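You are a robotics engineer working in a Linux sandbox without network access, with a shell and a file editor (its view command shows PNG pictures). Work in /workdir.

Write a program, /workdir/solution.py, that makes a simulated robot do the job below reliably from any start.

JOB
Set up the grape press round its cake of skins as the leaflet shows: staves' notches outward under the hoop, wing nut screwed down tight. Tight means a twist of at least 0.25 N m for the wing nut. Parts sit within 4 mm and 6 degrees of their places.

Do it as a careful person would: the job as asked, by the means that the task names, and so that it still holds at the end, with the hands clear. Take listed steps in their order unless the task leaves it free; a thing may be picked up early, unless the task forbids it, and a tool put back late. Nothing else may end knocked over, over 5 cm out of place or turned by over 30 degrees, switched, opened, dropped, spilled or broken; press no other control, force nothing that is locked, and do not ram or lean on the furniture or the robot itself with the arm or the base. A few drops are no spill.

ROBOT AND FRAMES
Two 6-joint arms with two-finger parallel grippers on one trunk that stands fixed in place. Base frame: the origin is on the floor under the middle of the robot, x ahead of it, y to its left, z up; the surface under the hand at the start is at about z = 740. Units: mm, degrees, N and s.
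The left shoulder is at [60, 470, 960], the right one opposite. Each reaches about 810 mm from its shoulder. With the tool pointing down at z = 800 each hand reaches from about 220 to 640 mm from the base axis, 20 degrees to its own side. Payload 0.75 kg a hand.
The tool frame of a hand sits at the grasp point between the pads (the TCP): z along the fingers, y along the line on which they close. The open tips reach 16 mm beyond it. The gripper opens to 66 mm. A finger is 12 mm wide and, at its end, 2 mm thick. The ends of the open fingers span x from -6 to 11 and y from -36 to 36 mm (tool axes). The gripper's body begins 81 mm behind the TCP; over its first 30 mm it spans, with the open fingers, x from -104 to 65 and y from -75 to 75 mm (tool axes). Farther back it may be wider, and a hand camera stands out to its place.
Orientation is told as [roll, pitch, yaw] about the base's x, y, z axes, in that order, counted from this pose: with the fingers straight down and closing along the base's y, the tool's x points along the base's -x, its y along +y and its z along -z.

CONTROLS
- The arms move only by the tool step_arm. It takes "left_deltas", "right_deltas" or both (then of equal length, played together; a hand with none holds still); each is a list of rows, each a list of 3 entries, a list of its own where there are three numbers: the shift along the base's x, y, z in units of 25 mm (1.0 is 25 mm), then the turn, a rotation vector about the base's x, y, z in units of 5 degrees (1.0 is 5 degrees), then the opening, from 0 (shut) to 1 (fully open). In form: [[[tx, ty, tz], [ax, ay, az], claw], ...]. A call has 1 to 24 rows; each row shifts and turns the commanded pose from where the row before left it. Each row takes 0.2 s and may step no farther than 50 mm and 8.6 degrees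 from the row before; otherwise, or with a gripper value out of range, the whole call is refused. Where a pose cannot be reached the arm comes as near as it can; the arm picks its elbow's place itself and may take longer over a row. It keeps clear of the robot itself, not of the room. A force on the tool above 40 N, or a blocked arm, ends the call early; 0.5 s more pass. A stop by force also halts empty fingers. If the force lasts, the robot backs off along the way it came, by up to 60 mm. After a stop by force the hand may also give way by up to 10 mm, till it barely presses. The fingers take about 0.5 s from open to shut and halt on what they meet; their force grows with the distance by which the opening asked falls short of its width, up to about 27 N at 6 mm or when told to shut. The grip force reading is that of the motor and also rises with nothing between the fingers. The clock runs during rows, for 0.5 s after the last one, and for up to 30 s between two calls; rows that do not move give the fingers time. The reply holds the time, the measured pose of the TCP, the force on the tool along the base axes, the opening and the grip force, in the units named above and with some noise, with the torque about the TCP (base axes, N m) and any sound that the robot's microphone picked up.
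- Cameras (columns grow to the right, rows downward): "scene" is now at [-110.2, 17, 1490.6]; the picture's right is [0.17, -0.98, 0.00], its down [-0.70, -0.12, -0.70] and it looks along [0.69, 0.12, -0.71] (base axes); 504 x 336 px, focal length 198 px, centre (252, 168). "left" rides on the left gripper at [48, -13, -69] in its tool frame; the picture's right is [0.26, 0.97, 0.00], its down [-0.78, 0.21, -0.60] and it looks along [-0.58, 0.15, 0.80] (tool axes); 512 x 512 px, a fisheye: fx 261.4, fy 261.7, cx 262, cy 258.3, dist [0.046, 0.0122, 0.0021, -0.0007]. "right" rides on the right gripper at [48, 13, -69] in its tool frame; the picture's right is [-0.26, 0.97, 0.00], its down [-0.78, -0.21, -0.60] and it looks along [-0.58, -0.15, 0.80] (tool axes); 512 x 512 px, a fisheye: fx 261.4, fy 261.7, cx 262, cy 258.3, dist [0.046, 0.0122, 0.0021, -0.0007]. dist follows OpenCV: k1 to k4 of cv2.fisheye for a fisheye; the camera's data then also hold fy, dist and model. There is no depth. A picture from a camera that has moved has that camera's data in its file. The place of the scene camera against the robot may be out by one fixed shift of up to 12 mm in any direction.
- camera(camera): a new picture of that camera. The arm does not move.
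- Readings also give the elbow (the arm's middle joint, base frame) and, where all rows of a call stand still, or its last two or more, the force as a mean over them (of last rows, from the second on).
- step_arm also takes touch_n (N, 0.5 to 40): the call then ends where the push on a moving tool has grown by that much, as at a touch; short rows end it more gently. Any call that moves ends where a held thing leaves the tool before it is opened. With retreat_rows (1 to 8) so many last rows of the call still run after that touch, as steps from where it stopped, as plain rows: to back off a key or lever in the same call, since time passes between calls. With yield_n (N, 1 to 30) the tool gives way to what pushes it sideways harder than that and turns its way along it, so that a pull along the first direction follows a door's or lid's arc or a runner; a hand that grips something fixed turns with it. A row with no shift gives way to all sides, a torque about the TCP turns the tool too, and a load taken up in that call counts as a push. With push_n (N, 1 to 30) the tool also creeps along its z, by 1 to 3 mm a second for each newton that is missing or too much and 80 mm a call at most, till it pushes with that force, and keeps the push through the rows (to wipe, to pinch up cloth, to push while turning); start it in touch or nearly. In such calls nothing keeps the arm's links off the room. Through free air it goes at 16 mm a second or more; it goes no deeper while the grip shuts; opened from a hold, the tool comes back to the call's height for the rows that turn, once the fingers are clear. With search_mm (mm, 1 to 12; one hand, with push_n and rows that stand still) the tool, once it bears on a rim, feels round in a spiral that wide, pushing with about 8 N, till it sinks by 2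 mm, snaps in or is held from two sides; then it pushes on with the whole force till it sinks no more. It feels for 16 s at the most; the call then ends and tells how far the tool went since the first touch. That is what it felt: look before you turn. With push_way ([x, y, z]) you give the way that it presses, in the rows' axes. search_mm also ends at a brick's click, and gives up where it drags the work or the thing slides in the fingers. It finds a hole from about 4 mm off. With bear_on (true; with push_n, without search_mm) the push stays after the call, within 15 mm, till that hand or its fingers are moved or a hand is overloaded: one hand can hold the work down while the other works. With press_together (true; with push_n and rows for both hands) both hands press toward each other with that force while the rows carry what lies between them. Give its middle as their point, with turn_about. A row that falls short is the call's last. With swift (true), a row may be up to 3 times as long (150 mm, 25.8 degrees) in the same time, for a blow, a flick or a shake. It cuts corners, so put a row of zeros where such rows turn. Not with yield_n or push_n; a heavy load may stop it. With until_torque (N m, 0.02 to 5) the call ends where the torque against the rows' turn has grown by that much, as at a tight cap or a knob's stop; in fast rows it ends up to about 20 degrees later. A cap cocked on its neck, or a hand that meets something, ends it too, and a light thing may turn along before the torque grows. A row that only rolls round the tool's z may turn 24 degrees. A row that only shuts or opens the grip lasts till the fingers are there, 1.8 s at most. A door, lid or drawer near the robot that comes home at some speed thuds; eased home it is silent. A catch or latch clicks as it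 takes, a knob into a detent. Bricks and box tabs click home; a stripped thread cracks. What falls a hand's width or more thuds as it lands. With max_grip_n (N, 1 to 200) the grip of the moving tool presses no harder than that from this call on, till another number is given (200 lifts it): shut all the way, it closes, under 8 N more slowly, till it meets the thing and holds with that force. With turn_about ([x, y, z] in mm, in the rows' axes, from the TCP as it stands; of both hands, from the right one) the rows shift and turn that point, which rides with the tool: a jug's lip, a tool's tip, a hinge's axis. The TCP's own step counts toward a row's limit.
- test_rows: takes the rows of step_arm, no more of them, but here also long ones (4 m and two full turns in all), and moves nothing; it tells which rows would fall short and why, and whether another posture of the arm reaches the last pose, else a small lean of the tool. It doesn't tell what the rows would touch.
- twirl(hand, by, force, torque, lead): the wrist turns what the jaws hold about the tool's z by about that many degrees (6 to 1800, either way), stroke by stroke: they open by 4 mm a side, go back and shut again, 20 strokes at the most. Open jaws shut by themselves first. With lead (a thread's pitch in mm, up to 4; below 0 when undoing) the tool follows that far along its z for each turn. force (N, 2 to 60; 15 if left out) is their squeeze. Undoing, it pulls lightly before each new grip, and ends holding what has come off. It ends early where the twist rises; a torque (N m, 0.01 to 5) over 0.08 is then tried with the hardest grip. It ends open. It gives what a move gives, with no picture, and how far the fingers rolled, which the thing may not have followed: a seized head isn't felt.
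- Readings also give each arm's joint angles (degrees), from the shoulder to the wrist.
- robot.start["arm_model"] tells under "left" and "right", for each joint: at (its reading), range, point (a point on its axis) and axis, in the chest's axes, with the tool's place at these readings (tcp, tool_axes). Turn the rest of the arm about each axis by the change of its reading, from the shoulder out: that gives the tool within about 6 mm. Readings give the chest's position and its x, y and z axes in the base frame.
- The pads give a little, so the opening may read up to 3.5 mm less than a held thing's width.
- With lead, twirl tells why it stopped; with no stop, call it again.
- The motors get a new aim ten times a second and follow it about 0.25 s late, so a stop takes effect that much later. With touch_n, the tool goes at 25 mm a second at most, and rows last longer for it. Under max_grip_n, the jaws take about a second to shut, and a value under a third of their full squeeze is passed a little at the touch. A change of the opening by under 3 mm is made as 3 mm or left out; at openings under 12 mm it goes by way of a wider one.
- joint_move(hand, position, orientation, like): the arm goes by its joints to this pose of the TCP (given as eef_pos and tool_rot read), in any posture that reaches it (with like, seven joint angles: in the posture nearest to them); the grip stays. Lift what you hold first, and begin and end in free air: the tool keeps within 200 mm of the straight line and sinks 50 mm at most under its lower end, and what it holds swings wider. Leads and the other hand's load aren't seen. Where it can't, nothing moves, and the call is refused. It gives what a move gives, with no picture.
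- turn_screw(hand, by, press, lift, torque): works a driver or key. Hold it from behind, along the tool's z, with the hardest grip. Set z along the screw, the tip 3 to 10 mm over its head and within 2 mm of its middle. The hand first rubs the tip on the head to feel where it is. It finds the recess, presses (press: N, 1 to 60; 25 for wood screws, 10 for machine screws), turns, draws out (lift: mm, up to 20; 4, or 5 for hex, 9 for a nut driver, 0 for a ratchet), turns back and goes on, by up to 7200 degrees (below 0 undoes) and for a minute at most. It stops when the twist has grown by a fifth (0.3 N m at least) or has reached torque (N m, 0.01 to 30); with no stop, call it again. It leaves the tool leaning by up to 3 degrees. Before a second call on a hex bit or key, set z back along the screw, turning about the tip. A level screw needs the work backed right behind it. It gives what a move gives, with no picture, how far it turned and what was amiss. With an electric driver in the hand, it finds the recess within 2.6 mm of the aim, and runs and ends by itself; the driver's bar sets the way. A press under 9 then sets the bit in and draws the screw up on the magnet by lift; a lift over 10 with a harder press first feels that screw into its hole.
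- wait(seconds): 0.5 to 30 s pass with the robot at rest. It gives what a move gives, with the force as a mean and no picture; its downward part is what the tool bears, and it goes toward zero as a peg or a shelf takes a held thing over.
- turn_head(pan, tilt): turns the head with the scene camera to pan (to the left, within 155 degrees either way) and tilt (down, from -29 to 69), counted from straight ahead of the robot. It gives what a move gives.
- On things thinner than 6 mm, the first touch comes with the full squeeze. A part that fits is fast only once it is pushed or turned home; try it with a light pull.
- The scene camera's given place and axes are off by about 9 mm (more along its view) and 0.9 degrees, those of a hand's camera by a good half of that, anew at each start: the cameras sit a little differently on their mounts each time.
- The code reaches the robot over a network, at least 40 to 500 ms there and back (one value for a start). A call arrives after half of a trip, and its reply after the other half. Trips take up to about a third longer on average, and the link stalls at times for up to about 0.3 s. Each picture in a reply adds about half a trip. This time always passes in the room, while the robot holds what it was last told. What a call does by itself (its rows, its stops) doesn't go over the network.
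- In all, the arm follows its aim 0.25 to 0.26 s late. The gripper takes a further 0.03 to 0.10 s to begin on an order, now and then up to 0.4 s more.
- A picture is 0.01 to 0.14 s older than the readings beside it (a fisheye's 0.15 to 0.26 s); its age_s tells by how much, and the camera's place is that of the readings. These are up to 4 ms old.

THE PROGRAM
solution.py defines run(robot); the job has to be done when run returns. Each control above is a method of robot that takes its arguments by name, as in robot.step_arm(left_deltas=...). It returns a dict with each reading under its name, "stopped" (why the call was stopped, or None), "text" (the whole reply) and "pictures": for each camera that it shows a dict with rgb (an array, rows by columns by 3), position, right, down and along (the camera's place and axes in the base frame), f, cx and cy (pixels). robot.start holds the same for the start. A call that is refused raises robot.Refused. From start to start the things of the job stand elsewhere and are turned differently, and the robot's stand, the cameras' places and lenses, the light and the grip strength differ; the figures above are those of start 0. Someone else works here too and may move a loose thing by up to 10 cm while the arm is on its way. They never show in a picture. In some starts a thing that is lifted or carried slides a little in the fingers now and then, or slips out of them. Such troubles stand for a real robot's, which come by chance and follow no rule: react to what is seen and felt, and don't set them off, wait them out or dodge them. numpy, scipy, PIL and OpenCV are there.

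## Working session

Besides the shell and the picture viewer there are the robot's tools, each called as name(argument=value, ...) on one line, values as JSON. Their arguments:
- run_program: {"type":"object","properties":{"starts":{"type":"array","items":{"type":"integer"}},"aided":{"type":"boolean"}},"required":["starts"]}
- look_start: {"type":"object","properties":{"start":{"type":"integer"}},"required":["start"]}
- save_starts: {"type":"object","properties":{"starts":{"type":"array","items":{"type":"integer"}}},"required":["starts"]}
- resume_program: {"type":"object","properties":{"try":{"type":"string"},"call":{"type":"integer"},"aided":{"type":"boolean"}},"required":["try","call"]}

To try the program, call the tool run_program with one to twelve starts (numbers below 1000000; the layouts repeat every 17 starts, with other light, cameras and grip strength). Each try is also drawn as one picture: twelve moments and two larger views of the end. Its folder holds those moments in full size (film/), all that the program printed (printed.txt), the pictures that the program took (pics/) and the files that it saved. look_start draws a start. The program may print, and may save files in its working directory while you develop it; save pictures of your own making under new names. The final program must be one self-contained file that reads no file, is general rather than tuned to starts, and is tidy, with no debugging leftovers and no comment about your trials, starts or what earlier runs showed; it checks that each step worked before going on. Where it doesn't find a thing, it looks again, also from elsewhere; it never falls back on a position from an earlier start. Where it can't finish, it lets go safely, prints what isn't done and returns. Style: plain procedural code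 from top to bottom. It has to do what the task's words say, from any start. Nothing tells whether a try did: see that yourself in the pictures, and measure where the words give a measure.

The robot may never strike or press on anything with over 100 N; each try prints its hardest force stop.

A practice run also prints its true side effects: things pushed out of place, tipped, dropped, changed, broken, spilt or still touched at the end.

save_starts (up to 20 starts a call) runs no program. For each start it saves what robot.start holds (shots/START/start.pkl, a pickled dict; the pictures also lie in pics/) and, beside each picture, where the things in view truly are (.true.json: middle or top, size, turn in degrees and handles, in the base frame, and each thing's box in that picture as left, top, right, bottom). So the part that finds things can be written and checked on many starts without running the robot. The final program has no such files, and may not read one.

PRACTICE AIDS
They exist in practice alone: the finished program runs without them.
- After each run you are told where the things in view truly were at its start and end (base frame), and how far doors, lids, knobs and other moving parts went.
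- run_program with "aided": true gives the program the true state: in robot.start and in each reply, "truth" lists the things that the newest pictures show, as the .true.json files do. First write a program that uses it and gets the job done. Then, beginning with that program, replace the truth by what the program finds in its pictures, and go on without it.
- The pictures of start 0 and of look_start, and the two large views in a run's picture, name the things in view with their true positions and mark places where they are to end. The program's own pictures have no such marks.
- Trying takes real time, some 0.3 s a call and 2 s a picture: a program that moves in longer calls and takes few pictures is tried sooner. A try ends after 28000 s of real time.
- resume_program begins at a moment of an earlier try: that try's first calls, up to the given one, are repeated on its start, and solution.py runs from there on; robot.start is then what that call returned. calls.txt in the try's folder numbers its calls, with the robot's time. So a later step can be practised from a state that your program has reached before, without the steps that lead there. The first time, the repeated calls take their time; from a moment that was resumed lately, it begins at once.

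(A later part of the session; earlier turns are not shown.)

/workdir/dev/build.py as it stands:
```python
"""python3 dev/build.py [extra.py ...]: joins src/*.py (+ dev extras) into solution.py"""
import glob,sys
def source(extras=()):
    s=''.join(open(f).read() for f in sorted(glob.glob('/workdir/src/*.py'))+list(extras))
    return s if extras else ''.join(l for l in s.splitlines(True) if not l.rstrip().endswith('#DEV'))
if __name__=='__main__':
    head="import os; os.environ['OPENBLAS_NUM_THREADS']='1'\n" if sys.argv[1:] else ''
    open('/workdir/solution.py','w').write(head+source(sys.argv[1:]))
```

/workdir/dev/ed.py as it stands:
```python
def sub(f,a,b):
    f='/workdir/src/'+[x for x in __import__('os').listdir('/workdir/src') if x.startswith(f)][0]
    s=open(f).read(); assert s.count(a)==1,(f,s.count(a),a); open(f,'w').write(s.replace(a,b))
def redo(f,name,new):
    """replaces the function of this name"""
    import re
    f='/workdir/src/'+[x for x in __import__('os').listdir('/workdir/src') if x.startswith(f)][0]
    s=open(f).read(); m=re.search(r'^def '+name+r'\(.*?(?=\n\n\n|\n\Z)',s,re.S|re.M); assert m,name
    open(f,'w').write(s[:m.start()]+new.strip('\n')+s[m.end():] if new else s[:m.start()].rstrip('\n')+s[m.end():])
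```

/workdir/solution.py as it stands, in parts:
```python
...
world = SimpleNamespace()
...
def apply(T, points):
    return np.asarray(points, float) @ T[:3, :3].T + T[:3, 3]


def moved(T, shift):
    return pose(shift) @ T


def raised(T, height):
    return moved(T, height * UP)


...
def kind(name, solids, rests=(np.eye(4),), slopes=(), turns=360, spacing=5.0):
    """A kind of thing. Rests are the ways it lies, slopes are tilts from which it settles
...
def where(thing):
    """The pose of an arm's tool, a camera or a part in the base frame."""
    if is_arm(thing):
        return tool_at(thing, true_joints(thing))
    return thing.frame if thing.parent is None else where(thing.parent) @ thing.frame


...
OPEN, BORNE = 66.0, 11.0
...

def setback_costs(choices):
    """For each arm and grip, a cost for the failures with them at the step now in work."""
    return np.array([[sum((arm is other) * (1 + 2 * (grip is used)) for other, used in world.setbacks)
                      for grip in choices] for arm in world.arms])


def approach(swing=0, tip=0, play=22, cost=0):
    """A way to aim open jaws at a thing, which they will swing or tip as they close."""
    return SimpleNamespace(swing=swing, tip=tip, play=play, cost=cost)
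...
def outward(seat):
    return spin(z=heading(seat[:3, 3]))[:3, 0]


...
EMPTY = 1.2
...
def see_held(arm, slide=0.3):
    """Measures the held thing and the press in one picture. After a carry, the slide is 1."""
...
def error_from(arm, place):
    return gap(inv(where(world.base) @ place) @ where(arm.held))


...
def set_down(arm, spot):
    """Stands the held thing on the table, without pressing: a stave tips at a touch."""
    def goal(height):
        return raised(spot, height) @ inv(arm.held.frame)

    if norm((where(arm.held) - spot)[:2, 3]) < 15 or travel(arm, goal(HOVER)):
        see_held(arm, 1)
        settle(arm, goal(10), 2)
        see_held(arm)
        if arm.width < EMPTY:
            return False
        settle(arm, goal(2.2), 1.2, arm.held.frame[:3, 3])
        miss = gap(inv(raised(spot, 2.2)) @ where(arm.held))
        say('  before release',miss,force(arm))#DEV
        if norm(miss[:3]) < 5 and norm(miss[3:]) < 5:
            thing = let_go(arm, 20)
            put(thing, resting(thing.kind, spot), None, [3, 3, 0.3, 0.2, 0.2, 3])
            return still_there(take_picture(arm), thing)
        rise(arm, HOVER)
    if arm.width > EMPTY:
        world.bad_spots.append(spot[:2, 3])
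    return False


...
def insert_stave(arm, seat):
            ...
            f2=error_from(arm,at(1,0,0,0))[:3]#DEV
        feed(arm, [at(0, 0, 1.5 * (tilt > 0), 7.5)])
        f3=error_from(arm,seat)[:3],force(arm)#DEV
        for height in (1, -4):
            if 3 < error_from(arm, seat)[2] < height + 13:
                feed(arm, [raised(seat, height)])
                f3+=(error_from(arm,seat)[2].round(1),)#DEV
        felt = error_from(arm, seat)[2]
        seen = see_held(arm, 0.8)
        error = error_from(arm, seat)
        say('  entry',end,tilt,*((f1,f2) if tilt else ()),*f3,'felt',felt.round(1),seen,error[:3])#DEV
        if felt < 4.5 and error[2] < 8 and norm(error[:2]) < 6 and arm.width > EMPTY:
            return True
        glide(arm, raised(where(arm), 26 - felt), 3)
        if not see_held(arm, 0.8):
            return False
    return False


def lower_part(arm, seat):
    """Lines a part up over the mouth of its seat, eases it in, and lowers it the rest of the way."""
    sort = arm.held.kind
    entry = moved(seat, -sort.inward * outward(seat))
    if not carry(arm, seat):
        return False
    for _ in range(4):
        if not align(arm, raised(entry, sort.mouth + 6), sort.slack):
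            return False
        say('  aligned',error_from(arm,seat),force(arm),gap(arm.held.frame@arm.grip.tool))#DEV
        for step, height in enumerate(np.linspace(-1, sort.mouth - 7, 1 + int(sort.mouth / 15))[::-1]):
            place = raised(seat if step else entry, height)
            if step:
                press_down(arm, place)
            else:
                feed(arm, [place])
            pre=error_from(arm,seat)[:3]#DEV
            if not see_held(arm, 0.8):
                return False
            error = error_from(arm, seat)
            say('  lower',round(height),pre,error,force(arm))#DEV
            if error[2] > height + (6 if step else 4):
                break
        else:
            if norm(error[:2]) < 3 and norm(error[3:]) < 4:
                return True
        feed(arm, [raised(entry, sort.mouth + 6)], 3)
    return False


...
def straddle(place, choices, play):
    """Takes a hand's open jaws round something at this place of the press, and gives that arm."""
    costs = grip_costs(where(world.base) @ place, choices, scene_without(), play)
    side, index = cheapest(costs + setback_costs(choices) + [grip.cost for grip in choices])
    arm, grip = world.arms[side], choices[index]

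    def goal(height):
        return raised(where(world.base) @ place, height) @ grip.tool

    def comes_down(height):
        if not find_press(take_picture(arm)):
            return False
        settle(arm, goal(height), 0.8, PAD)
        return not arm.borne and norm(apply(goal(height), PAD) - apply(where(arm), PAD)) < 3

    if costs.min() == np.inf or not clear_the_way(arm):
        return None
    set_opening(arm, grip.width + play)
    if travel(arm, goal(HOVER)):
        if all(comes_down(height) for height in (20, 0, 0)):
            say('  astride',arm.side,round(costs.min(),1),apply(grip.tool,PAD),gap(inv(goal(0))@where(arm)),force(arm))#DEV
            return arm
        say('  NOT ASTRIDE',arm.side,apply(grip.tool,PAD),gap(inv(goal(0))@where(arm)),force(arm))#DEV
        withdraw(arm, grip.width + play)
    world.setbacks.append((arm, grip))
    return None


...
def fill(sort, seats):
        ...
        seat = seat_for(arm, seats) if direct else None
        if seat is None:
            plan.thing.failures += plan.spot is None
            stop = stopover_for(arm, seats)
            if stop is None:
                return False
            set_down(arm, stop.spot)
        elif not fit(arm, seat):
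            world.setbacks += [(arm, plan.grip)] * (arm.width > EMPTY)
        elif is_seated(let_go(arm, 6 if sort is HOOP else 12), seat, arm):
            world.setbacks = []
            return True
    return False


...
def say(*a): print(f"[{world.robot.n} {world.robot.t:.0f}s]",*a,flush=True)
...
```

```bash
cd /workdir; python3 dev/build.py; wc solution.py; awk 'length>100{print FILENAME": "FNR": "$0}' solution.py; grep -n -i -E "say\(|truth|DEV|open\(|import |pickle|start [0-9]|trial" solution.py; python3 - <<'E'
import ast,builtins,re
src=open('/workdir/solution.py').read();t=ast.parse(src)
defs=[n.name for n in t.body if isinstance(n,ast.FunctionDef)]
names=[n.id for n in ast.walk(t) if isinstance(n,ast.Name) and isinstance(n.ctx,ast.Load)]
print('unused funcs',[d for d in defs if d not in names]);print('dups',[d for d in set(defs) if defs.count(d)>1])
stored={n.id for n in ast.walk(t) if isinstance(n,ast.Name) and isinstance(n.ctx,ast.Store)}|{a.arg for n in ast.walk(t) if isinstance(n,ast.arguments) for a in n.args+n.kwonlyargs+[x for x in (n.vararg,n.kwarg) if x]}|{n.name for n in ast.walk(t) if isinstance(n,ast.FunctionDef)}
print('undefined',{n for n in names if n not in stored and not hasattr(builtins,n)})
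print('unused globals',[x.id for n in t.body if isinstance(n,ast.Assign) for tt in n.targets for x in ast.walk(tt) if isinstance(x,ast.Name) and isinstance(x.ctx,ast.Store) and x.id not in names])
for f in ast.walk(t):
    if isinstance(f,ast.FunctionDef):
        st={n.id for n in ast.walk(f) if isinstance(n,ast.Name) and isinstance(n.ctx,ast.Store)}|{a.arg for a in f.args.args};ld={n.id for n in ast.walk(f) if isinstance(n,ast.Name) and isinstance(n.ctx,ast.Load)}
        if st-ld-{'_'}: print(f.name,'unused',st-ld-{'_'})
attrs_s={n.attr for n in ast.walk(t) if isinstance(n,ast.Attribute) and isinstance(n.ctx,ast.Store)}|{k.arg for n in ast.walk(t) if isinstance(n,ast.Call) and getattr(n.func,'id','')=='SimpleNamespace' for k in n.keywords}
attrs_l={n.attr for n in ast.walk(t) if isinstance(n,ast.Attribute) and isinstance(n.ctx,ast.Load)}
print('attrs never read',attrs_s-attrs_l)
E
grep -n "^ *#" solution.py | grep -v -- "-----"
```

```text
  2728  15319 119298 solution.py
solution.py: 1124:     return [[(shift / count / 25).tolist(), (turn / count / 5).tolist(), arm.opening / OPEN]] * count
solution.py: 1308:             points.append(apply(inv(where(arm)) @ raised(where(arm.held), -sag), arm.held.kind.marks))
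solution.py: 1443:     return np.array([[sum((arm is other) * (1 + 2 * (grip is used)) for other, used in world.setbacks)
solution.py: 2067:     """Brings the held thing to a place of the press by sight, and tells whether it is about there."""
solution.py: 2253:     """Lines a part up over the mouth of its seat, eases it in, and lowers it the rest of the way."""
solution.py: 2261:         for step, height in enumerate(np.linspace(-1, sort.mouth - 7, 1 + int(sort.mouth / 15))[::-1]):
7:import itertools
8:from types import SimpleNamespace
10:import cv2
11:import numpy as np
12:from numpy.linalg import inv, norm, solve
13:from scipy.spatial.transform import Rotation
unused funcs []
dups []
undefined {'SimpleNamespace', 'inv', 'norm', 'cv2', 'np', 'refusal', 'Rotation', 'solve'}
unused globals []
candidates unused {'score'}
insert_stave unused {'seen'}
attrs never read {'count'}
425:# Red against green, green against blue and brightness, as logarithms and counted
426:# from the table's colour: mean and spread for each stuff, in light and in shade.
1419:# A low lens sees a block end on, and loses its far end in the gloss.
1724:# How high above its seat a part first meets the press, how far above and outside the seat it is
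1725:# first brought, and how well it has to be lined up.
1750:# Hand poses for the first look round, high over the table: place, azimuth, lean.
2518:# The spindle is too far off for an upright tool, so the open jaws work as a leaning fork.
```

```bash
cd /workdir; grep -n "score" src/d_vision.py | head; grep -n "count=\|\.count\b" src/*.py dev/*.py | grep -v "^dev/e\|^dev/ed" | head
```

```text
164:    score = np.zeros(len(twists))
173:            score += gain * (0.4 if stuff in ("iron", "steel") else 1)
174:    return score
214:        score = contrast(pic, rim, tries, 5 if doubt > 16 else 3 if doubt > 7 else 1.5)
215:        score -= 0.15 * ((twist + tries) @ inv(cov) * (twist + tries)).sum(1)
216:        best = tries[np.argsort(-score)[:20]]
394:    scores = np.zeros((len(yaws), len(xs), len(ys)), "f4")
395:    for score, yaw in zip(scores, yaws):
400:            score += cv2.filter2D(layer, -1, kernel, borderType=cv2.BORDER_CONSTANT)
401:    best = scores.max(0)
src/d_vision.py:248:        weight=weight, pull=pull, count=len(trust), view=T @ nudge(twist), edges=trust.mean(),
dev/ft.py:8:            f=fit_thing(pic,t);print(n,t.kind.name,f"share {in_sight(pic,t,600):.2f}",f and f"n {f.count} edges {f.edges:.2f} fill {f.fill:.2f} merit {f.merit:.0f}")
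dev/st.py:12:            rows.append((thing.kind.name,d<14,f.edges,f.fill,f.standout,f.count,norm(f.view[:3,3])))
dev/tn.py:11:        print(n,f"n {f.count} edges {f.edges:.2f} fill {f.fill:.2f} merit {f.merit:.0f}",*[f"| {np.median(ti[p],0)} {ti[p,:2].std(0)} {li[p].mean():.2f}" for p in np.array_split(np.argsort(ti[:,2]),3)])
dev/x1.py:6:        f0=fit_thing(pic,h);T0=inv(where(pic.camera))@where(h);print(run,n,'plain',round(f0.merit,1),f0.count,gap(inv(T0)@f0.view@pose((0,0,0))))
dev/x1.py:11:            if f: o.append((round(f.merit,1),f.count,gap(inv(T0)@f.view)))
```

```bash
cd /workdir/dev; sed -n 244,252p ../src/d_vision.py; cat > e50.py <<'E'
from ed import *
sub('d','weight=weight, pull=pull, count=len(trust), view=','weight=weight, pull=pull, view=')
sub('e','''    return [[(shift / count / 25).tolist(), (turn / count / 5).tolist(), arm.opening / OPEN]] * count''',
'''    row = [(shift / count / 25).tolist(), (turn / count / 5).tolist(), arm.opening / OPEN]
    return [row] * count''')
sub('f','''            points.append(apply(inv(where(arm)) @ raised(where(arm.held), -sag), arm.held.kind.marks))''',
'''            sagged = inv(where(arm)) @ raised(where(arm.held), -sag)
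            points.append(apply(sagged, arm.held.kind.marks))''')
redo('g','setback_costs','''
def setback_costs(choices):
    """For each arm and grip, a cost for the failures with them at the step now in work."""
    costs = np.zeros((2, len(choices)))
    for side, used in world.setbacks:
        costs[side] += [3 if grip is used else 1 for grip in choices]
    return costs
''')
sub('j','world.setbacks.append((arm, grip))','world.setbacks.append((side, grip))')
sub('j','''            world.setbacks += [(arm, plan.grip)] * (arm.width > EMPTY)''','''            if arm.width > EMPTY:
                world.setbacks.append((world.arms.index(arm), plan.grip))''')
sub('i','"""Brings the held thing to a place of the press by sight, and tells whether it is about there."""','"""Brings the held thing to a place of the press by sight, and tells whether it is there."""')
sub('j','"""Lines a part up over the mouth of its seat, eases it in, and lowers it the rest of the way."""','"""Lines a part up over the mouth of its seat, eases it in, and lowers it all the way."""')
sub('j','''    entry = moved(seat, -sort.inward * outward(seat))
''','''    entry = moved(seat, -sort.inward * outward(seat))
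    heights = np.linspace(-1, sort.mouth - 7, 1 + int(sort.mouth / 15))[::-1]
''')
sub('j','enumerate(np.linspace(-1, sort.mouth - 7, 1 + int(sort.mouth / 15))[::-1]):','enumerate(heights):')
sub('j','''        seen = see_held(arm, 0.8)
        error = error_from(arm, seat)
        say('  entry',end,tilt,*((f1,f2) if tilt else ()),*f3,'felt',felt.round(1),seen,error[:3])#DEV''','''        see_held(arm, 0.8)
        error = error_from(arm, seat)
        say('  entry',end,tilt,*((f1,f2) if tilt else ()),*f3,'felt',felt.round(1),error[:3])#DEV''')
E
python3 e50.py; cd ..; grep -n "world.arms.index" src/*.py | head -4; (timeout 560 python3 dev/mock.py 5 2>&1 | tail -3 | cut -c1-200) & (timeout 560 python3 dev/mock.py 11 2>&1 | tail -3| cut -c1-200); wait; python3 dev/build.py; awk 'length>100' solution.py; python3 -c "import solution"; cp solution.py tmp/final_a.py
```

```text
            inner = sample(likeness(pic, stuff), moved_uv + 1.5 * sign * rim.across)
            fill[side] += inner * (rim.stuff[side] == stuff)
    enclosed = contrast(pic, rim, step[None], 0)[0]
    return SimpleNamespace(
        weight=weight, pull=pull, count=len(trust), view=T @ nudge(twist), edges=trust.mean(),
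        fill=fill[rim.own].mean(), merit=(trust - 0.4).sum() + enclosed / 2)


def occluders(pic, sort, T, leaving=()):
src/j_fit.py:287:    costs = seat_costs(arm.held.kind, seats, [held_grip(arm)])[:, world.arms.index(arm), 0]
src/j_fit.py:334:                world.setbacks.append((world.arms.index(arm), plan.grip))
[454 0s]   tight right 4 1 -0.4
[464 0s]   blocks [0. 0. 0.] [0. 0. 0.]
The press is set up.
[537 0s]   tight left 20 1 -1.0
[544 0s]   blocks [0. 0. 0.] [0. 0. 0.]
The press is set up.
```

run_program(starts=[117,118,119,120,121,122,123,124,125,126,127,129], aided=false)

```text
start 117: the program ran to its end; ended at 1864 s after 870 calls; force stops 0; side effects: none; picture: runs/052_start117/film.png
truly, at the start (base frame, mm): press base middle [421.0, -38.0, 840.0], turned -90.0 degrees; oak stave middle [330.0, 113.0, 791.0], turned 177.0 degrees; oak stave middle [434.0, 331.0, 791.0], turned 5.0 degrees; oak stave middle [276.0, -41.0, 791.0], turned -157.0 degrees; oak stave middle [438.0, 132.0, 791.0], turned 15.0 degrees; oak stave middle [415.0, 442.0, 791.0], turned -171.0 degrees; oak stave middle [281.0, 65.0, 791.0], turned -89.0 degrees; oak stave middle [273.0, 418.0, 791.0], turned 101.0 degrees; oak stave middle [562.0, 223.0, 791.0], turned 125.0 degrees; iron hoop middle [284.0, -263.0, 749.0], turned -102.0 degrees; half board middle [445.0, -201.0, 760.0], turned -100.0 degrees; dark block middle [514.0, -444.0, 752.0], turned 83.0 degrees; half board middle [450.0, -302.0, 760.0], turned -93.0 degrees; dark block middle [432.0, -430.0, 752.0], turned -54.0 degrees; pressure plate middle [305.0, -503.0, 750.0], turned -166.0 degrees; wing nut middle [543.0, 313.0, 757.0], turned -152.0 degrees
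truly, at the end (base frame, mm): press base middle [420.0, -31.0, 840.0], turned -93.0 degrees; oak stave middle [424.0, 30.0, 817.0], turned 87.0 degrees; oak stave middle [375.0, -72.0, 817.0], turned -138.0 degrees; oak stave middle [461.0, -77.0, 817.0], turned -48.0 degrees; oak stave middle [380.0, 15.0, 817.0], turned 132.0 degrees; oak stave middle [417.0, -92.0, 817.0], turned -93.0 degrees; oak stave middle [360.0, -27.0, 817.0], turned 177.0 degrees; oak stave middle [481.0, -35.0, 817.0], turned -3.0 degrees; iron hoop middle [420.0, -31.0, 855.0], turned 87.0 degrees; half board middle [422.0, -4.0, 860.0], turned 87.0 degrees; dark block middle [400.0, -31.0, 888.0], turned 87.0 degrees; half board middle [418.0, -58.0, 860.0], turned -92.0 degrees; dark block middle [441.0, -32.0, 888.0], turned 87.0 degrees; pressure plate middle [421.0, -32.0, 910.0], turned -23.0 degrees; wing nut middle [420.0, -31.0, 937.0], turned 103.0 degrees; stave holder middle [332.0, 238.0, 749.0], turned -90.0 degrees
The press is set up.

start 118: the program ran to its end; ended at 1649 s after 772 calls; force stops 0; side effects: none; picture: runs/052_start118/film.png
truly, at the start (base frame, mm): press base middle [420.0, 103.0, 840.0], turned -90.0 degrees; oak stave middle [613.0, 323.0, 791.0], turned -174.0 degrees; oak stave middle [390.0, 260.0, 791.0], turned -148.0 degrees; oak stave middle [311.0, 547.0, 791.0], turned -28.0 degrees; oak stave middle [274.0, 233.0, 791.0], turned 9.0 degrees; oak stave middle [487.0, 270.0, 791.0], turned 71.0 degrees; oak stave middle [629.0, 271.0, 791.0], turned -92.0 degrees; oak stave middle [593.0, 195.0, 791.0], turned 72.0 degrees; oak stave middle [335.0, 234.0, 791.0], turned 96.0 degrees; iron hoop middle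 [379.0, -134.0, 749.0], turned -86.0 degrees; half board middle [604.0, -53.0, 760.0], turned 180.0 degrees; dark block middle [589.0, -242.0, 752.0], turned -19.0 degrees; half board middle [621.0, -389.0, 760.0], turned -127.0 degrees; dark block middle [384.0, -358.0, 752.0], turned -69.0 degrees; pressure plate middle [293.0, -300.0, 750.0], turned -100.0 degrees; wing nut middle [499.0, 338.0, 757.0], turned 96.0 degrees
truly, at the end (base frame, mm): press base middle [420.0, 103.0, 840.0], turned -90.0 degrees; oak stave middle [420.0, 42.0, 817.0], turned -90.0 degrees; oak stave middle [378.0, 146.0, 817.0], turned 135.0 degrees; oak stave middle [359.0, 104.0, 817.0], turned 180.0 degrees; oak stave middle [463.0, 59.0, 817.0], turned -45.0 degrees; oak stave middle [421.0, 164.0, 817.0], turned 90.0 degrees; oak stave middle [377.0, 60.0, 817.0], turned -135.0 degrees; iron hoop middle [421.0, 102.0, 855.0], turned -91.0 degrees; half board middle [421.0, 75.0, 860.0], turned -90.0 degrees; dark block middle [399.0, 101.0, 888.0], turned 89.0 degrees; half board middle [420.0, 131.0, 860.0], turned 89.0 degrees; dark block middle [441.0, 103.0, 888.0], turned -90.0 degrees; pressure plate middle [420.0, 103.0, 910.0], turned -161.0 degrees; wing nut middle [420.0, 103.0, 937.0], turned -92.0 degrees; stave holder middle [383.0, 388.0, 749.0], turned -90.0 degrees
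The press is set up.

start 119: the program ran to its end; ended at 1829 s after 815 calls; force stops 0; side effects: none; picture: runs/052_start119/film.png
truly, at the start (base frame, mm): press base middle [419.0, 3.0, 840.0], turned -100.0 degrees; oak stave middle [609.0, 217.0, 791.0], turned -164.0 degrees; oak stave middle [596.0, 80.0, 791.0], turned -170.0 degrees; oak stave middle [418.0, 432.0, 791.0], turned -111.0 degrees; oak stave middle [359.0, 499.0, 791.0], turned -89.0 degrees; oak stave middle [639.0, -93.0, 791.0], turned 100.0 degrees; oak stave middle [609.0, 300.0, 791.0], turned 114.0 degrees; oak stave middle [512.0, 182.0, 791.0], turned 172.0 degrees; oak stave middle [559.0, 172.0, 791.0], turned -29.0 degrees; iron hoop middle [336.0, -242.0, 749.0], turned 84.0 degrees; half board middle [566.0, -164.0, 760.0], turned -99.0 degrees; dark block middle [526.0, -312.0, 752.0], turned -29.0 degrees; half board middle [635.0, -330.0, 760.0], turned -1.0 degrees; dark block middle [470.0, -478.0, 752.0], turned 54.0 degrees; pressure plate middle [369.0, -408.0, 750.0], turned -166.0 degrees; wing nut middle [516.0, 256.0, 757.0], turned -6.0 degrees
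truly, at the end (base frame, mm): press base middle [420.0, 0.0, 840.0], turned -103.0 degrees; oak stave middle [406.0, -60.0, 817.0], turned -103.0 degrees; oak stave middle [360.0, 13.0, 817.0], turned 167.0 degrees; oak stave middle [452.0, -52.0, 817.0], turned -58.0 degrees; oak stave middle [388.0, 51.0, 817.0], turned 122.0 degrees; oak stave middle [434.0, 59.0, 817.0], turned 77.0 degrees; oak stave middle [368.0, -33.0, 817.0], turned -148.0 degrees; iron hoop middle [420.0, 0.0, 855.0], turned -103.0 degrees; half board middle [425.0, 25.0, 860.0], turned 77.0 degrees; dark block middle [400.0, 4.0, 888.0], turned 76.0 degrees; half board middle [415.0, -27.0, 860.0], turned -102.0 degrees; dark block middle [440.0, -5.0, 888.0], turned 77.0 degrees; pressure plate middle [420.0, 0.0, 910.0], turned 154.0 degrees; wing nut middle [420.0, 0.0, 937.0], turned -67.0 degrees; stave holder middle [382.0, 288.0, 749.0], turned -90.0 degrees
The press is set up.

start 120: the program ran to its end; ended at 1757 s after 819 calls; force stops 0; side effects: none; picture: runs/052_start120/film.png
truly, at the start (base frame, mm): press base middle [451.0, -44.0, 840.0], turned -88.0 degrees; oak stave middle [339.0, 393.0, 791.0], turned 7.0 degrees; oak stave middle [614.0, -9.0, 791.0], turned 152.0 degrees; oak stave middle [309.0, 28.0, 791.0], turned -65.0 degrees; oak stave middle [620.0, 179.0, 791.0], turned 109.0 degrees; oak stave middle [565.0, 423.0, 791.0], turned 65.0 degrees; oak stave middle [630.0, 345.0, 791.0], turned 169.0 degrees; oak stave middle [311.0, 215.0, 791.0], turned 173.0 degrees; oak stave middle [596.0, 137.0, 791.0], turned 111.0 degrees; iron hoop middle [359.0, -289.0, 749.0], turned -88.0 degrees; half board middle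 [632.0, -275.0, 760.0], turned -70.0 degrees; dark block middle [540.0, -399.0, 752.0], turned -35.0 degrees; half board middle [665.0, -403.0, 760.0], turned 58.0 degrees; dark block middle [419.0, -475.0, 752.0], turned 173.0 degrees; pressure plate middle [459.0, -569.0, 750.0], turned 38.0 degrees; wing nut middle [624.0, 254.0, 757.0], turned -125.0 degrees
truly, at the end (base frame, mm): press base middle [451.0, -46.0, 840.0], turned -89.0 degrees; oak stave middle [493.0, -2.0, 817.0], turned 46.0 degrees; oak stave middle [494.0, -89.0, 817.0], turned -45.0 degrees; oak stave middle [407.0, -3.0, 817.0], turned 135.0 degrees; oak stave middle [450.0, 15.0, 817.0], turned 90.0 degrees; oak stave middle [408.0, -90.0, 817.0], turned -135.0 degrees; oak stave middle [451.0, -107.0, 817.0], turned -90.0 degrees; oak stave middle [390.0, -46.0, 817.0], turned -180.0 degrees; iron hoop middle [451.0, -46.0, 855.0], turned 90.0 degrees; half board middle [451.0, -72.0, 860.0], turned -89.0 degrees; dark block middle [473.0, -45.0, 888.0], turned 91.0 degrees; half board middle [450.0, -19.0, 860.0], turned 91.0 degrees; dark block middle [431.0, -45.0, 888.0], turned -89.0 degrees; pressure plate middle [451.0, -46.0, 910.0], turned 35.0 degrees; wing nut middle [451.0, -46.0, 937.0], turned 130.0 degrees; stave holder middle [433.0, 238.0, 749.0], turned -90.0 degrees
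The press is set up.

start 121: the program ran to its end; ended at 1913 s after 876 calls; force stops 0; side effects: none; picture: runs/052_start121/film.png
truly, at the start (base frame, mm): press base middle [367.0, -8.0, 840.0], turned -94.0 degrees; oak stave middle [545.0, 164.0, 791.0], turned -133.0 degrees; oak stave middle [364.0, 379.0, 791.0], turned 102.0 degrees; oak stave middle [529.0, 265.0, 791.0], turned -96.0 degrees; oak stave middle [452.0, 421.0, 791.0], turned 55.0 degrees; oak stave middle [223.0, -50.0, 791.0], turned 30.0 degrees; oak stave middle [425.0, 127.0, 791.0], turned 91.0 degrees; oak stave middle [456.0, 266.0, 791.0], turned -121.0 degrees; oak stave middle [445.0, 198.0, 791.0], turned 122.0 degrees; iron hoop middle [272.0, -273.0, 749.0], turned -86.0 degrees; half board middle [431.0, -173.0, 760.0], turned -83.0 degrees; dark block middle [536.0, -280.0, 752.0], turned -68.0 degrees; half board middle [451.0, -391.0, 760.0], turned 1.0 degrees; dark block middle [305.0, -527.0, 752.0], turned -48.0 degrees; pressure plate middle [559.0, -530.0, 750.0], turned 104.0 degrees; wing nut middle [538.0, -134.0, 757.0], turned -96.0 degrees
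truly, at the end (base frame, mm): press base middle [368.0, -8.0, 840.0], turned -94.0 degrees; oak stave middle [363.0, -69.0, 817.0], turned -94.0 degrees; oak stave middle [307.0, -4.0, 817.0], turned 176.0 degrees; oak stave middle [328.0, 38.0, 817.0], turned 131.0 degrees; oak stave middle [372.0, 52.0, 817.0], turned 86.0 degrees; oak stave middle [428.0, -13.0, 817.0], turned -4.0 degrees; oak stave middle [321.0, -49.0, 817.0], turned -139.0 degrees; oak stave middle [407.0, -55.0, 817.0], turned -49.0 degrees; iron hoop middle [368.0, -8.0, 855.0], turned 86.0 degrees; half board middle [365.0, -36.0, 860.0], turned -93.0 degrees; dark block middle [388.0, -11.0, 888.0], turned 85.0 degrees; half board middle [369.0, 21.0, 860.0], turned 85.0 degrees; dark block middle [348.0, -7.0, 888.0], turned -94.0 degrees; pressure plate middle [367.0, -8.0, 910.0], turned 117.0 degrees; wing nut middle [368.0, -8.0, 937.0], turned -139.0 degrees; stave holder middle [305.0, 261.0, 749.0], turned -92.0 degrees
The press is set up.

start 122: the program ran to its end; ended at 2567 s after 1102 calls; force stops 0; side effects: none; picture: runs/052_start122/film.png
truly, at the start (base frame, mm): press base middle [474.0, -27.0, 840.0], turned -89.0 degrees; oak stave middle [488.0, 141.0, 791.0], turned 60.0 degrees; oak stave middle [324.0, -63.0, 791.0], turned -15.0 degrees; oak stave middle [484.0, 201.0, 791.0], turned -40.0 degrees; oak stave middle [304.0, 12.0, 791.0], turned 0.0 degrees; oak stave middle [490.0, 331.0, 791.0], turned -16.0 degrees; oak stave middle [527.0, 259.0, 791.0], turned 78.0 degrees; oak stave middle [316.0, 383.0, 791.0], turned 26.0 degrees; oak stave middle [391.0, 395.0, 791.0], turned 50.0 degrees; iron hoop middle [309.0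, -257.0, 749.0], turned -94.0 degrees; half board middle [531.0, -184.0, 760.0], turned -102.0 degrees; dark block middle [534.0, -461.0, 752.0], turned -2.0 degrees; half board middle [482.0, -293.0, 760.0], turned 112.0 degrees; dark block middle [341.0, -489.0, 752.0], turned -40.0 degrees; pressure plate middle [434.0, -392.0, 750.0], turned -3.0 degrees; wing nut middle [593.0, 170.0, 757.0], turned -77.0 degrees
truly, at the end (base frame, mm): press base middle [474.0, -18.0, 840.0], turned -93.0 degrees; oak stave middle [477.0, 43.0, 817.0], turned 87.0 degrees; oak stave middle [471.0, -79.0, 817.0], turned -93.0 degrees; oak stave middle [433.0, 27.0, 817.0], turned 132.0 degrees; oak stave middle [429.0, -60.0, 817.0], turned -138.0 degrees; oak stave middle [413.0, -16.0, 817.0], turned 177.0 degrees; iron hoop middle [474.0, -18.0, 855.0], turned 87.0 degrees; half board middle [472.0, -44.0, 860.0], turned -92.0 degrees; dark block middle [453.0, -19.0, 888.0], turned 87.0 degrees; half board middle [477.0, 9.0, 860.0], turned 87.0 degrees; dark block middle [495.0, -18.0, 888.0], turned -92.0 degrees; pressure plate middle [474.0, -18.0, 910.0], turned 121.0 degrees; wing nut middle [474.0, -18.0, 937.0], turned -56.0 degrees; stave holder middle [383.0, 238.0, 749.0], turned -90.0 degrees
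The press is set up.

start 123: the program ran to its end; ended at 2086 s after 921 calls; force stops 0; side effects: none; picture: runs/052_start123/film.png
truly, at the start (base frame, mm): press base middle [500.0, -39.0, 840.0], turned 79.0 degrees; oak stave middle [323.0, 92.0, 791.0], turned -154.0 degrees; oak stave middle [400.0, 113.0, 791.0], turned 60.0 degrees; oak stave middle [519.0, 334.0, 791.0], turned -25.0 degrees; oak stave middle [411.0, 438.0, 791.0], turned -169.0 degrees; oak stave middle [452.0, 367.0, 791.0], turned 86.0 degrees; oak stave middle [511.0, 216.0, 791.0], turned 175.0 degrees; oak stave middle [319.0, 388.0, 791.0], turned 159.0 degrees; oak stave middle [648.0, 126.0, 791.0], turned 63.0 degrees; iron hoop middle [385.0, -287.0, 749.0], turned -87.0 degrees; half board middle [606.0, -224.0, 760.0], turned -86.0 degrees; dark block middle [505.0, -333.0, 752.0], turned 87.0 degrees; half board middle [614.0, -323.0, 760.0], turned -67.0 degrees; dark block middle [599.0, -432.0, 752.0], turned -138.0 degrees; pressure plate middle [423.0, -488.0, 750.0], turned -9.0 degrees; wing nut middle [619.0, 194.0, 757.0], turned -107.0 degrees
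truly, at the end (base frame, mm): press base middle [500.0, -39.0, 840.0], turned 79.0 degrees; oak stave middle [534.0, -89.0, 817.0], turned -55.0 degrees; oak stave middle [511.0, 21.0, 817.0], turned 80.0 degrees; oak stave middle [489.0, -99.0, 817.0], turned -101.0 degrees; oak stave middle [465.0, 11.0, 817.0], turned 124.0 degrees; oak stave middle [449.0, -73.0, 817.0], turned -145.0 degrees; oak stave middle [439.0, -28.0, 817.0], turned 170.0 degrees; iron hoop middle [499.0, -38.0, 855.0], turned -100.0 degrees; half board middle [496.0, -66.0, 860.0], turned -100.0 degrees; dark block middle [520.0, -43.0, 888.0], turned 79.0 degrees; half board middle [504.0, -14.0, 860.0], turned 79.0 degrees; dark block middle [480.0, -34.0, 888.0], turned -102.0 degrees; pressure plate middle [500.0, -38.0, 910.0], turned 146.0 degrees; wing nut middle [500.0, -39.0, 937.0], turned -82.0 degrees; stave holder middle [432.0, 238.0, 749.0], turned -90.0 degrees
The press is set up.

start 124: the program ran to its end; ended at 2563 s after 1009 calls; force stops 0; side effects: none; picture: runs/052_start124/film.png
truly, at the start (base frame, mm): press base middle [522.0, 55.0, 840.0], turned 180.0 degrees; oak stave middle [310.0, 68.0, 791.0], turned -6.0 degrees; oak stave middle [376.0, 120.0, 791.0], turned 149.0 degrees; oak stave middle [464.0, 202.0, 791.0], turned 3.0 degrees; oak stave middle [639.0, 426.0, 791.0], turned -11.0 degrees; oak stave middle [438.0, 486.0, 791.0], turned -106.0 degrees; oak stave middle [540.0, 269.0, 791.0], turned -149.0 degrees; oak stave middle [571.0, 347.0, 791.0], turned -33.0 degrees; oak stave middle [639.0, 361.0, 791.0], turned -120.0 degrees; iron hoop middle [388.0, -176.0, 749.0], turned -112.0 degrees;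 half board middle [571.0, -115.0, 760.0], turned -92.0 degrees; dark block middle [577.0, -426.0, 752.0], turned 72.0 degrees; half board middle [585.0, -233.0, 760.0], turned -101.0 degrees; dark block middle [415.0, -403.0, 752.0], turned 95.0 degrees; pressure plate middle [328.0, -352.0, 750.0], turned 8.0 degrees; wing nut middle [607.0, 250.0, 757.0], turned 160.0 degrees
truly, at the end (base frame, mm): press base middle [522.0, 55.0, 840.0], turned 180.0 degrees; oak stave middle [566.0, 97.0, 817.0], turned 44.0 degrees; oak stave middle [461.0, 55.0, 817.0], turned -180.0 degrees; oak stave middle [479.0, 12.0, 817.0], turned -135.0 degrees; oak stave middle [522.0, -6.0, 817.0], turned -91.0 degrees; oak stave middle [523.0, 116.0, 817.0], turned 90.0 degrees; oak stave middle [479.0, 98.0, 817.0], turned 135.0 degrees; iron hoop middle [523.0, 55.0, 855.0], turned -90.0 degrees; half board middle [523.0, 26.0, 860.0], turned -90.0 degrees; dark block middle [543.0, 55.0, 888.0], turned 90.0 degrees; half board middle [522.0, 81.0, 860.0], turned 89.0 degrees; dark block middle [502.0, 54.0, 888.0], turned 90.0 degrees; pressure plate middle [523.0, 54.0, 910.0], turned -76.0 degrees; wing nut middle [522.0, 55.0, 937.0], turned 127.0 degrees; stave holder middle [433.0, 338.0, 749.0], turned -90.0 degrees
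The press is set up.

start 125: the program ran to its end; ended at 1669 s after 625 calls; force stops 0; side effects: none; picture: runs/052_start125/film.png
truly, at the start (base frame, mm): press base middle [474.0, -84.0, 840.0], turned -92.0 degrees; oak stave middle [543.0, 133.0, 791.0], turned -8.0 degrees; oak stave middle [585.0, 94.0, 791.0], turned 31.0 degrees; oak stave middle [648.0, 112.0, 791.0], turned 65.0 degrees; oak stave middle [535.0, 263.0, 791.0], turned -160.0 degrees; oak stave middle [364.0, 361.0, 791.0], turned -176.0 degrees; oak stave middle [335.0, -104.0, 791.0], turned 146.0 degrees; oak stave middle [644.0, -39.0, 791.0], turned 52.0 degrees; oak stave middle [582.0, 339.0, 791.0], turned -10.0 degrees; iron hoop middle [380.0, -343.0, 749.0], turned -87.0 degrees; half board middle [594.0, -246.0, 760.0], turned -74.0 degrees; dark block middle [635.0, -395.0, 752.0], turned -62.0 degrees; half board middle [527.0, -359.0, 760.0], turned 70.0 degrees; dark block middle [721.0, -521.0, 752.0], turned 103.0 degrees; pressure plate middle [397.0, -578.0, 750.0], turned 134.0 degrees; wing nut middle [623.0, -111.0, 757.0], turned -115.0 degrees
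truly, at the end (base frame, mm): press base middle [474.0, -84.0, 840.0], turned -92.0 degrees; oak stave middle [433.0, -39.0, 817.0], turned 133.0 degrees; oak stave middle [471.0, -145.0, 817.0], turned -92.0 degrees; oak stave middle [429.0, -125.0, 817.0], turned -137.0 degrees; oak stave middle [466.0, 19.0, 746.0], turned 159.0 degrees; oak stave middle [519.0, -43.0, 817.0], turned 43.0 degrees; oak stave middle [515.0, -129.0, 817.0], turned -47.0 degrees; oak stave middle [535.0, -87.0, 817.0], turned -2.0 degrees; oak stave middle [477.0, -23.0, 817.0], turned 88.0 degrees; iron hoop middle [380.0, -343.0, 749.0], turned -87.0 degrees; half board middle [594.0, -246.0, 760.0], turned -74.0 degrees; dark block middle [635.0, -395.0, 752.0], turned -62.0 degrees; half board middle [527.0, -359.0, 760.0], turned 70.0 degrees; dark block middle [721.0, -521.0, 752.0], turned 103.0 degrees; pressure plate middle [397.0, -578.0, 750.0], turned 134.0 degrees; wing nut middle [623.0, -111.0, 757.0], turned -115.0 degrees
Not done: the staves, the hoop, the boards, the blocks, the plate, starting the nut, tightening the nut, keeping the blocks even

start 126: the program ran to its end; ended at 1925 s after 836 calls; force stops 0; side effects: none; picture: runs/052_start126/film.png
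truly, at the start (base frame, mm): press base middle [499.0, -86.0, 840.0], turned 3.0 degrees; oak stave middle [395.0, 110.0, 796.0], turned -90.0 degrees; oak stave middle [314.0, 225.0, 791.0], turned 179.0 degrees; oak stave middle [574.0, 195.0, 791.0], turned -170.0 degrees; oak stave middle [490.0, 355.0, 791.0], turned 41.0 degrees; oak stave middle [537.0, 178.0, 791.0], turned 23.0 degrees; oak stave middle [563.0, 249.0, 791.0], turned 112.0 degrees; oak stave middle [556.0, 110.0, 791.0], turned -155.0 degrees; oak stave middle [509.0, 53.0, 791.0], turned 103.0 degrees; iron hoop middle [389.0, -303.0, 749.0], turned -93.0 degrees; half board middle [590.0, -271.0, 760.0], turned -102.0 degrees; dark block middle [553.0, -356.0, 752.0], turned -178.0 degrees; half board middle [650.0, -380.0, 760.0], turned 176.0 degrees; dark block middle [559.0, -539.0, 752.0], turned -40.0 degrees; pressure plate middle [345.0, -531.0, 750.0], turned 20.0 degrees; wing nut middle [618.0, 223.0, 757.0], turned -95.0 degrees
truly, at the end (base frame, mm): press base middle [499.0, -86.0, 840.0], turned 3.0 degrees; oak stave middle [438.0, -89.0, 817.0], turned -177.0 degrees; oak stave middle [502.0, -147.0, 817.0], turned -87.0 degrees; oak stave middle [453.0, -45.0, 817.0], turned 138.0 degrees; oak stave middle [458.0, -132.0, 817.0], turned -132.0 degrees; oak stave middle [496.0, -25.0, 817.0], turned 93.0 degrees; iron hoop middle [498.0, -86.0, 855.0], turned -87.0 degrees; half board middle [499.0, -113.0, 860.0], turned -86.0 degrees; dark block middle [478.0, -88.0, 888.0], turned -88.0 degrees; half board middle [496.0, -57.0, 860.0], turned 93.0 degrees; dark block middle [520.0, -83.0, 888.0], turned 92.0 degrees; pressure plate middle [499.0, -86.0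, 910.0], turned -6.0 degrees; wing nut middle [499.0, -86.0, 937.0], turned -88.0 degrees; stave holder middle [411.0, 195.0, 749.0], turned -74.0 degrees
The press is set up.

start 127: the program ran to its end; ended at 2518 s after 1171 calls; force stops 0; side effects: none; picture: runs/052_start127/film.png
truly, at the start (base frame, mm): press base middle [415.0, -8.0, 840.0], turned -2.0 degrees; oak stave middle [493.0, 144.0, 791.0], turned 164.0 degrees; oak stave middle [610.0, 355.0, 791.0], turned 127.0 degrees; oak stave middle [474.0, 359.0, 791.0], turned 117.0 degrees; oak stave middle [591.0, 256.0, 791.0], turned -44.0 degrees; oak stave middle [594.0, -4.0, 791.0], turned -8.0 degrees; oak stave middle [383.0, 149.0, 791.0], turned 178.0 degrees; oak stave middle [596.0, 85.0, 791.0], turned -123.0 degrees; oak stave middle [445.0, 157.0, 791.0], turned -71.0 degrees; iron hoop middle [332.0, -238.0, 749.0], turned 90.0 degrees; half board middle [567.0, -100.0, 760.0], turned 175.0 degrees; dark block middle [612.0, -352.0, 752.0], turned 116.0 degrees; half board middle [512.0, -300.0, 760.0], turned -11.0 degrees; dark block middle [486.0, -445.0, 752.0], turned -9.0 degrees; pressure plate middle [311.0, -405.0, 750.0], turned -7.0 degrees; wing nut middle [559.0, 187.0, 757.0], turned 102.0 degrees
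truly, at the end (base frame, mm): press base middle [415.0, -10.0, 840.0], turned -3.0 degrees; oak stave middle [419.0, 51.0, 817.0], turned 87.0 degrees; oak stave middle [354.0, -6.0, 817.0], turned 177.0 degrees; oak stave middle [412.0, -71.0, 817.0], turned -93.0 degrees; oak stave middle [370.0, -51.0, 817.0], turned -138.0 degrees; oak stave middle [460.0, 30.0, 817.0], turned 42.0 degrees; oak stave middle [375.0, 36.0, 817.0], turned 132.0 degrees; oak stave middle [456.0, -55.0, 817.0], turned -48.0 degrees; iron hoop middle [415.0, -10.0, 855.0], turned -91.0 degrees; half board middle [414.0, -36.0, 860.0], turned -93.0 degrees; dark block middle [438.0, -11.0, 888.0], turned -92.0 degrees; half board middle [416.0, 16.0, 860.0], turned 87.0 degrees; dark block middle [395.0, -9.0, 888.0], turned 88.0 degrees; pressure plate middle [414.0, -10.0, 910.0], turned -71.0 degrees; wing nut middle [415.0, -10.0, 937.0], turned 124.0 degrees; stave holder middle [382.0, 288.0, 749.0], turned -90.0 degrees
The press is set up.

start 129: the program ran to its end; ended at 2183 s after 1092 calls; force stops 0; side effects: none; picture: runs/052_start129/film.png
truly, at the start (base frame, mm): press base middle [483.0, 46.0, 840.0], turned -170.0 degrees; oak stave middle [242.0, 374.0, 746.0], turned 4.0 degrees; oak stave middle [315.0, 32.0, 791.0], turned -85.0 degrees; oak stave middle [440.0, 460.0, 791.0], turned 95.0 degrees; oak stave middle [323.0, 434.0, 791.0], turned -77.0 degrees; oak stave middle [513.0, 400.0, 791.0], turned -155.0 degrees; oak stave middle [655.0, 226.0, 791.0], turned -158.0 degrees; oak stave middle [525.0, 194.0, 791.0], turned -69.0 degrees; oak stave middle [490.0, 245.0, 791.0], turned 154.0 degrees; iron hoop middle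 [312.0, -224.0, 749.0], turned -94.0 degrees; half board middle [513.0, -165.0, 760.0], turned 1.0 degrees; dark block middle [535.0, -481.0, 752.0], turned -7.0 degrees; half board middle [506.0, -320.0, 760.0], turned 86.0 degrees; dark block middle [302.0, -371.0, 752.0], turned -21.0 degrees; pressure plate middle [311.0, -478.0, 750.0], turned 179.0 degrees; wing nut middle [543.0, 267.0, 757.0], turned 74.0 degrees
truly, at the end (base frame, mm): press base middle [482.0, 47.0, 840.0], turned -170.0 degrees; oak stave middle [422.0, 37.0, 817.0], turned -171.0 degrees; oak stave middle [472.0, 107.0, 817.0], turned 99.0 degrees; oak stave middle [432.0, 82.0, 817.0], turned 144.0 degrees; oak stave middle [447.0, -3.0, 817.0], turned -126.0 degrees; oak stave middle [492.0, -13.0, 817.0], turned -80.0 degrees; iron hoop middle [482.0, 46.0, 855.0], turned 99.0 degrees; half board middle [486.0, 20.0, 860.0], turned -80.0 degrees; dark block middle [503.0, 52.0, 888.0], turned 100.0 degrees; half board middle [479.0, 72.0, 860.0], turned 100.0 degrees; dark block middle [462.0, 44.0, 888.0], turned -80.0 degrees; pressure plate middle [481.0, 47.0, 910.0], turned 137.0 degrees; wing nut middle [482.0, 47.0, 937.0], turned 118.0 degrees; stave holder middle [383.0, 288.0, 749.0], turned -90.0 degrees
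The press is set up.
```

```bash
cd /workdir; cp -r src tmp/src_052; cmp solution.py tmp/final_a.py && echo same; ls runs/052_start125 runs/052_start125/pics | head -20; ls runs/052_start125/pics | wc -l; grep -n -i "stop\|left the\|heard" runs/052_start*/calls.txt | grep -v -i "torque" | cut -c1-220 | head -30; head -5 runs/052_start125/calls.txt | cut -c1-250
```

```text
same
runs/052_start125:
calls.txt
film
film.png
pics
printed.txt
solution.py

runs/052_start125/pics:
000_left.json
000_left.png
000_right.json
000_right.png
000_scene.json
000_scene.png
004_left.json
004_left.png
006_left.json
006_left.png
009_left.json
322
1 3.1 s step_arm
2 7.6 s step_arm
3 7.9 s camera
4 11.1 s step_arm
5 11.5 s camera
```

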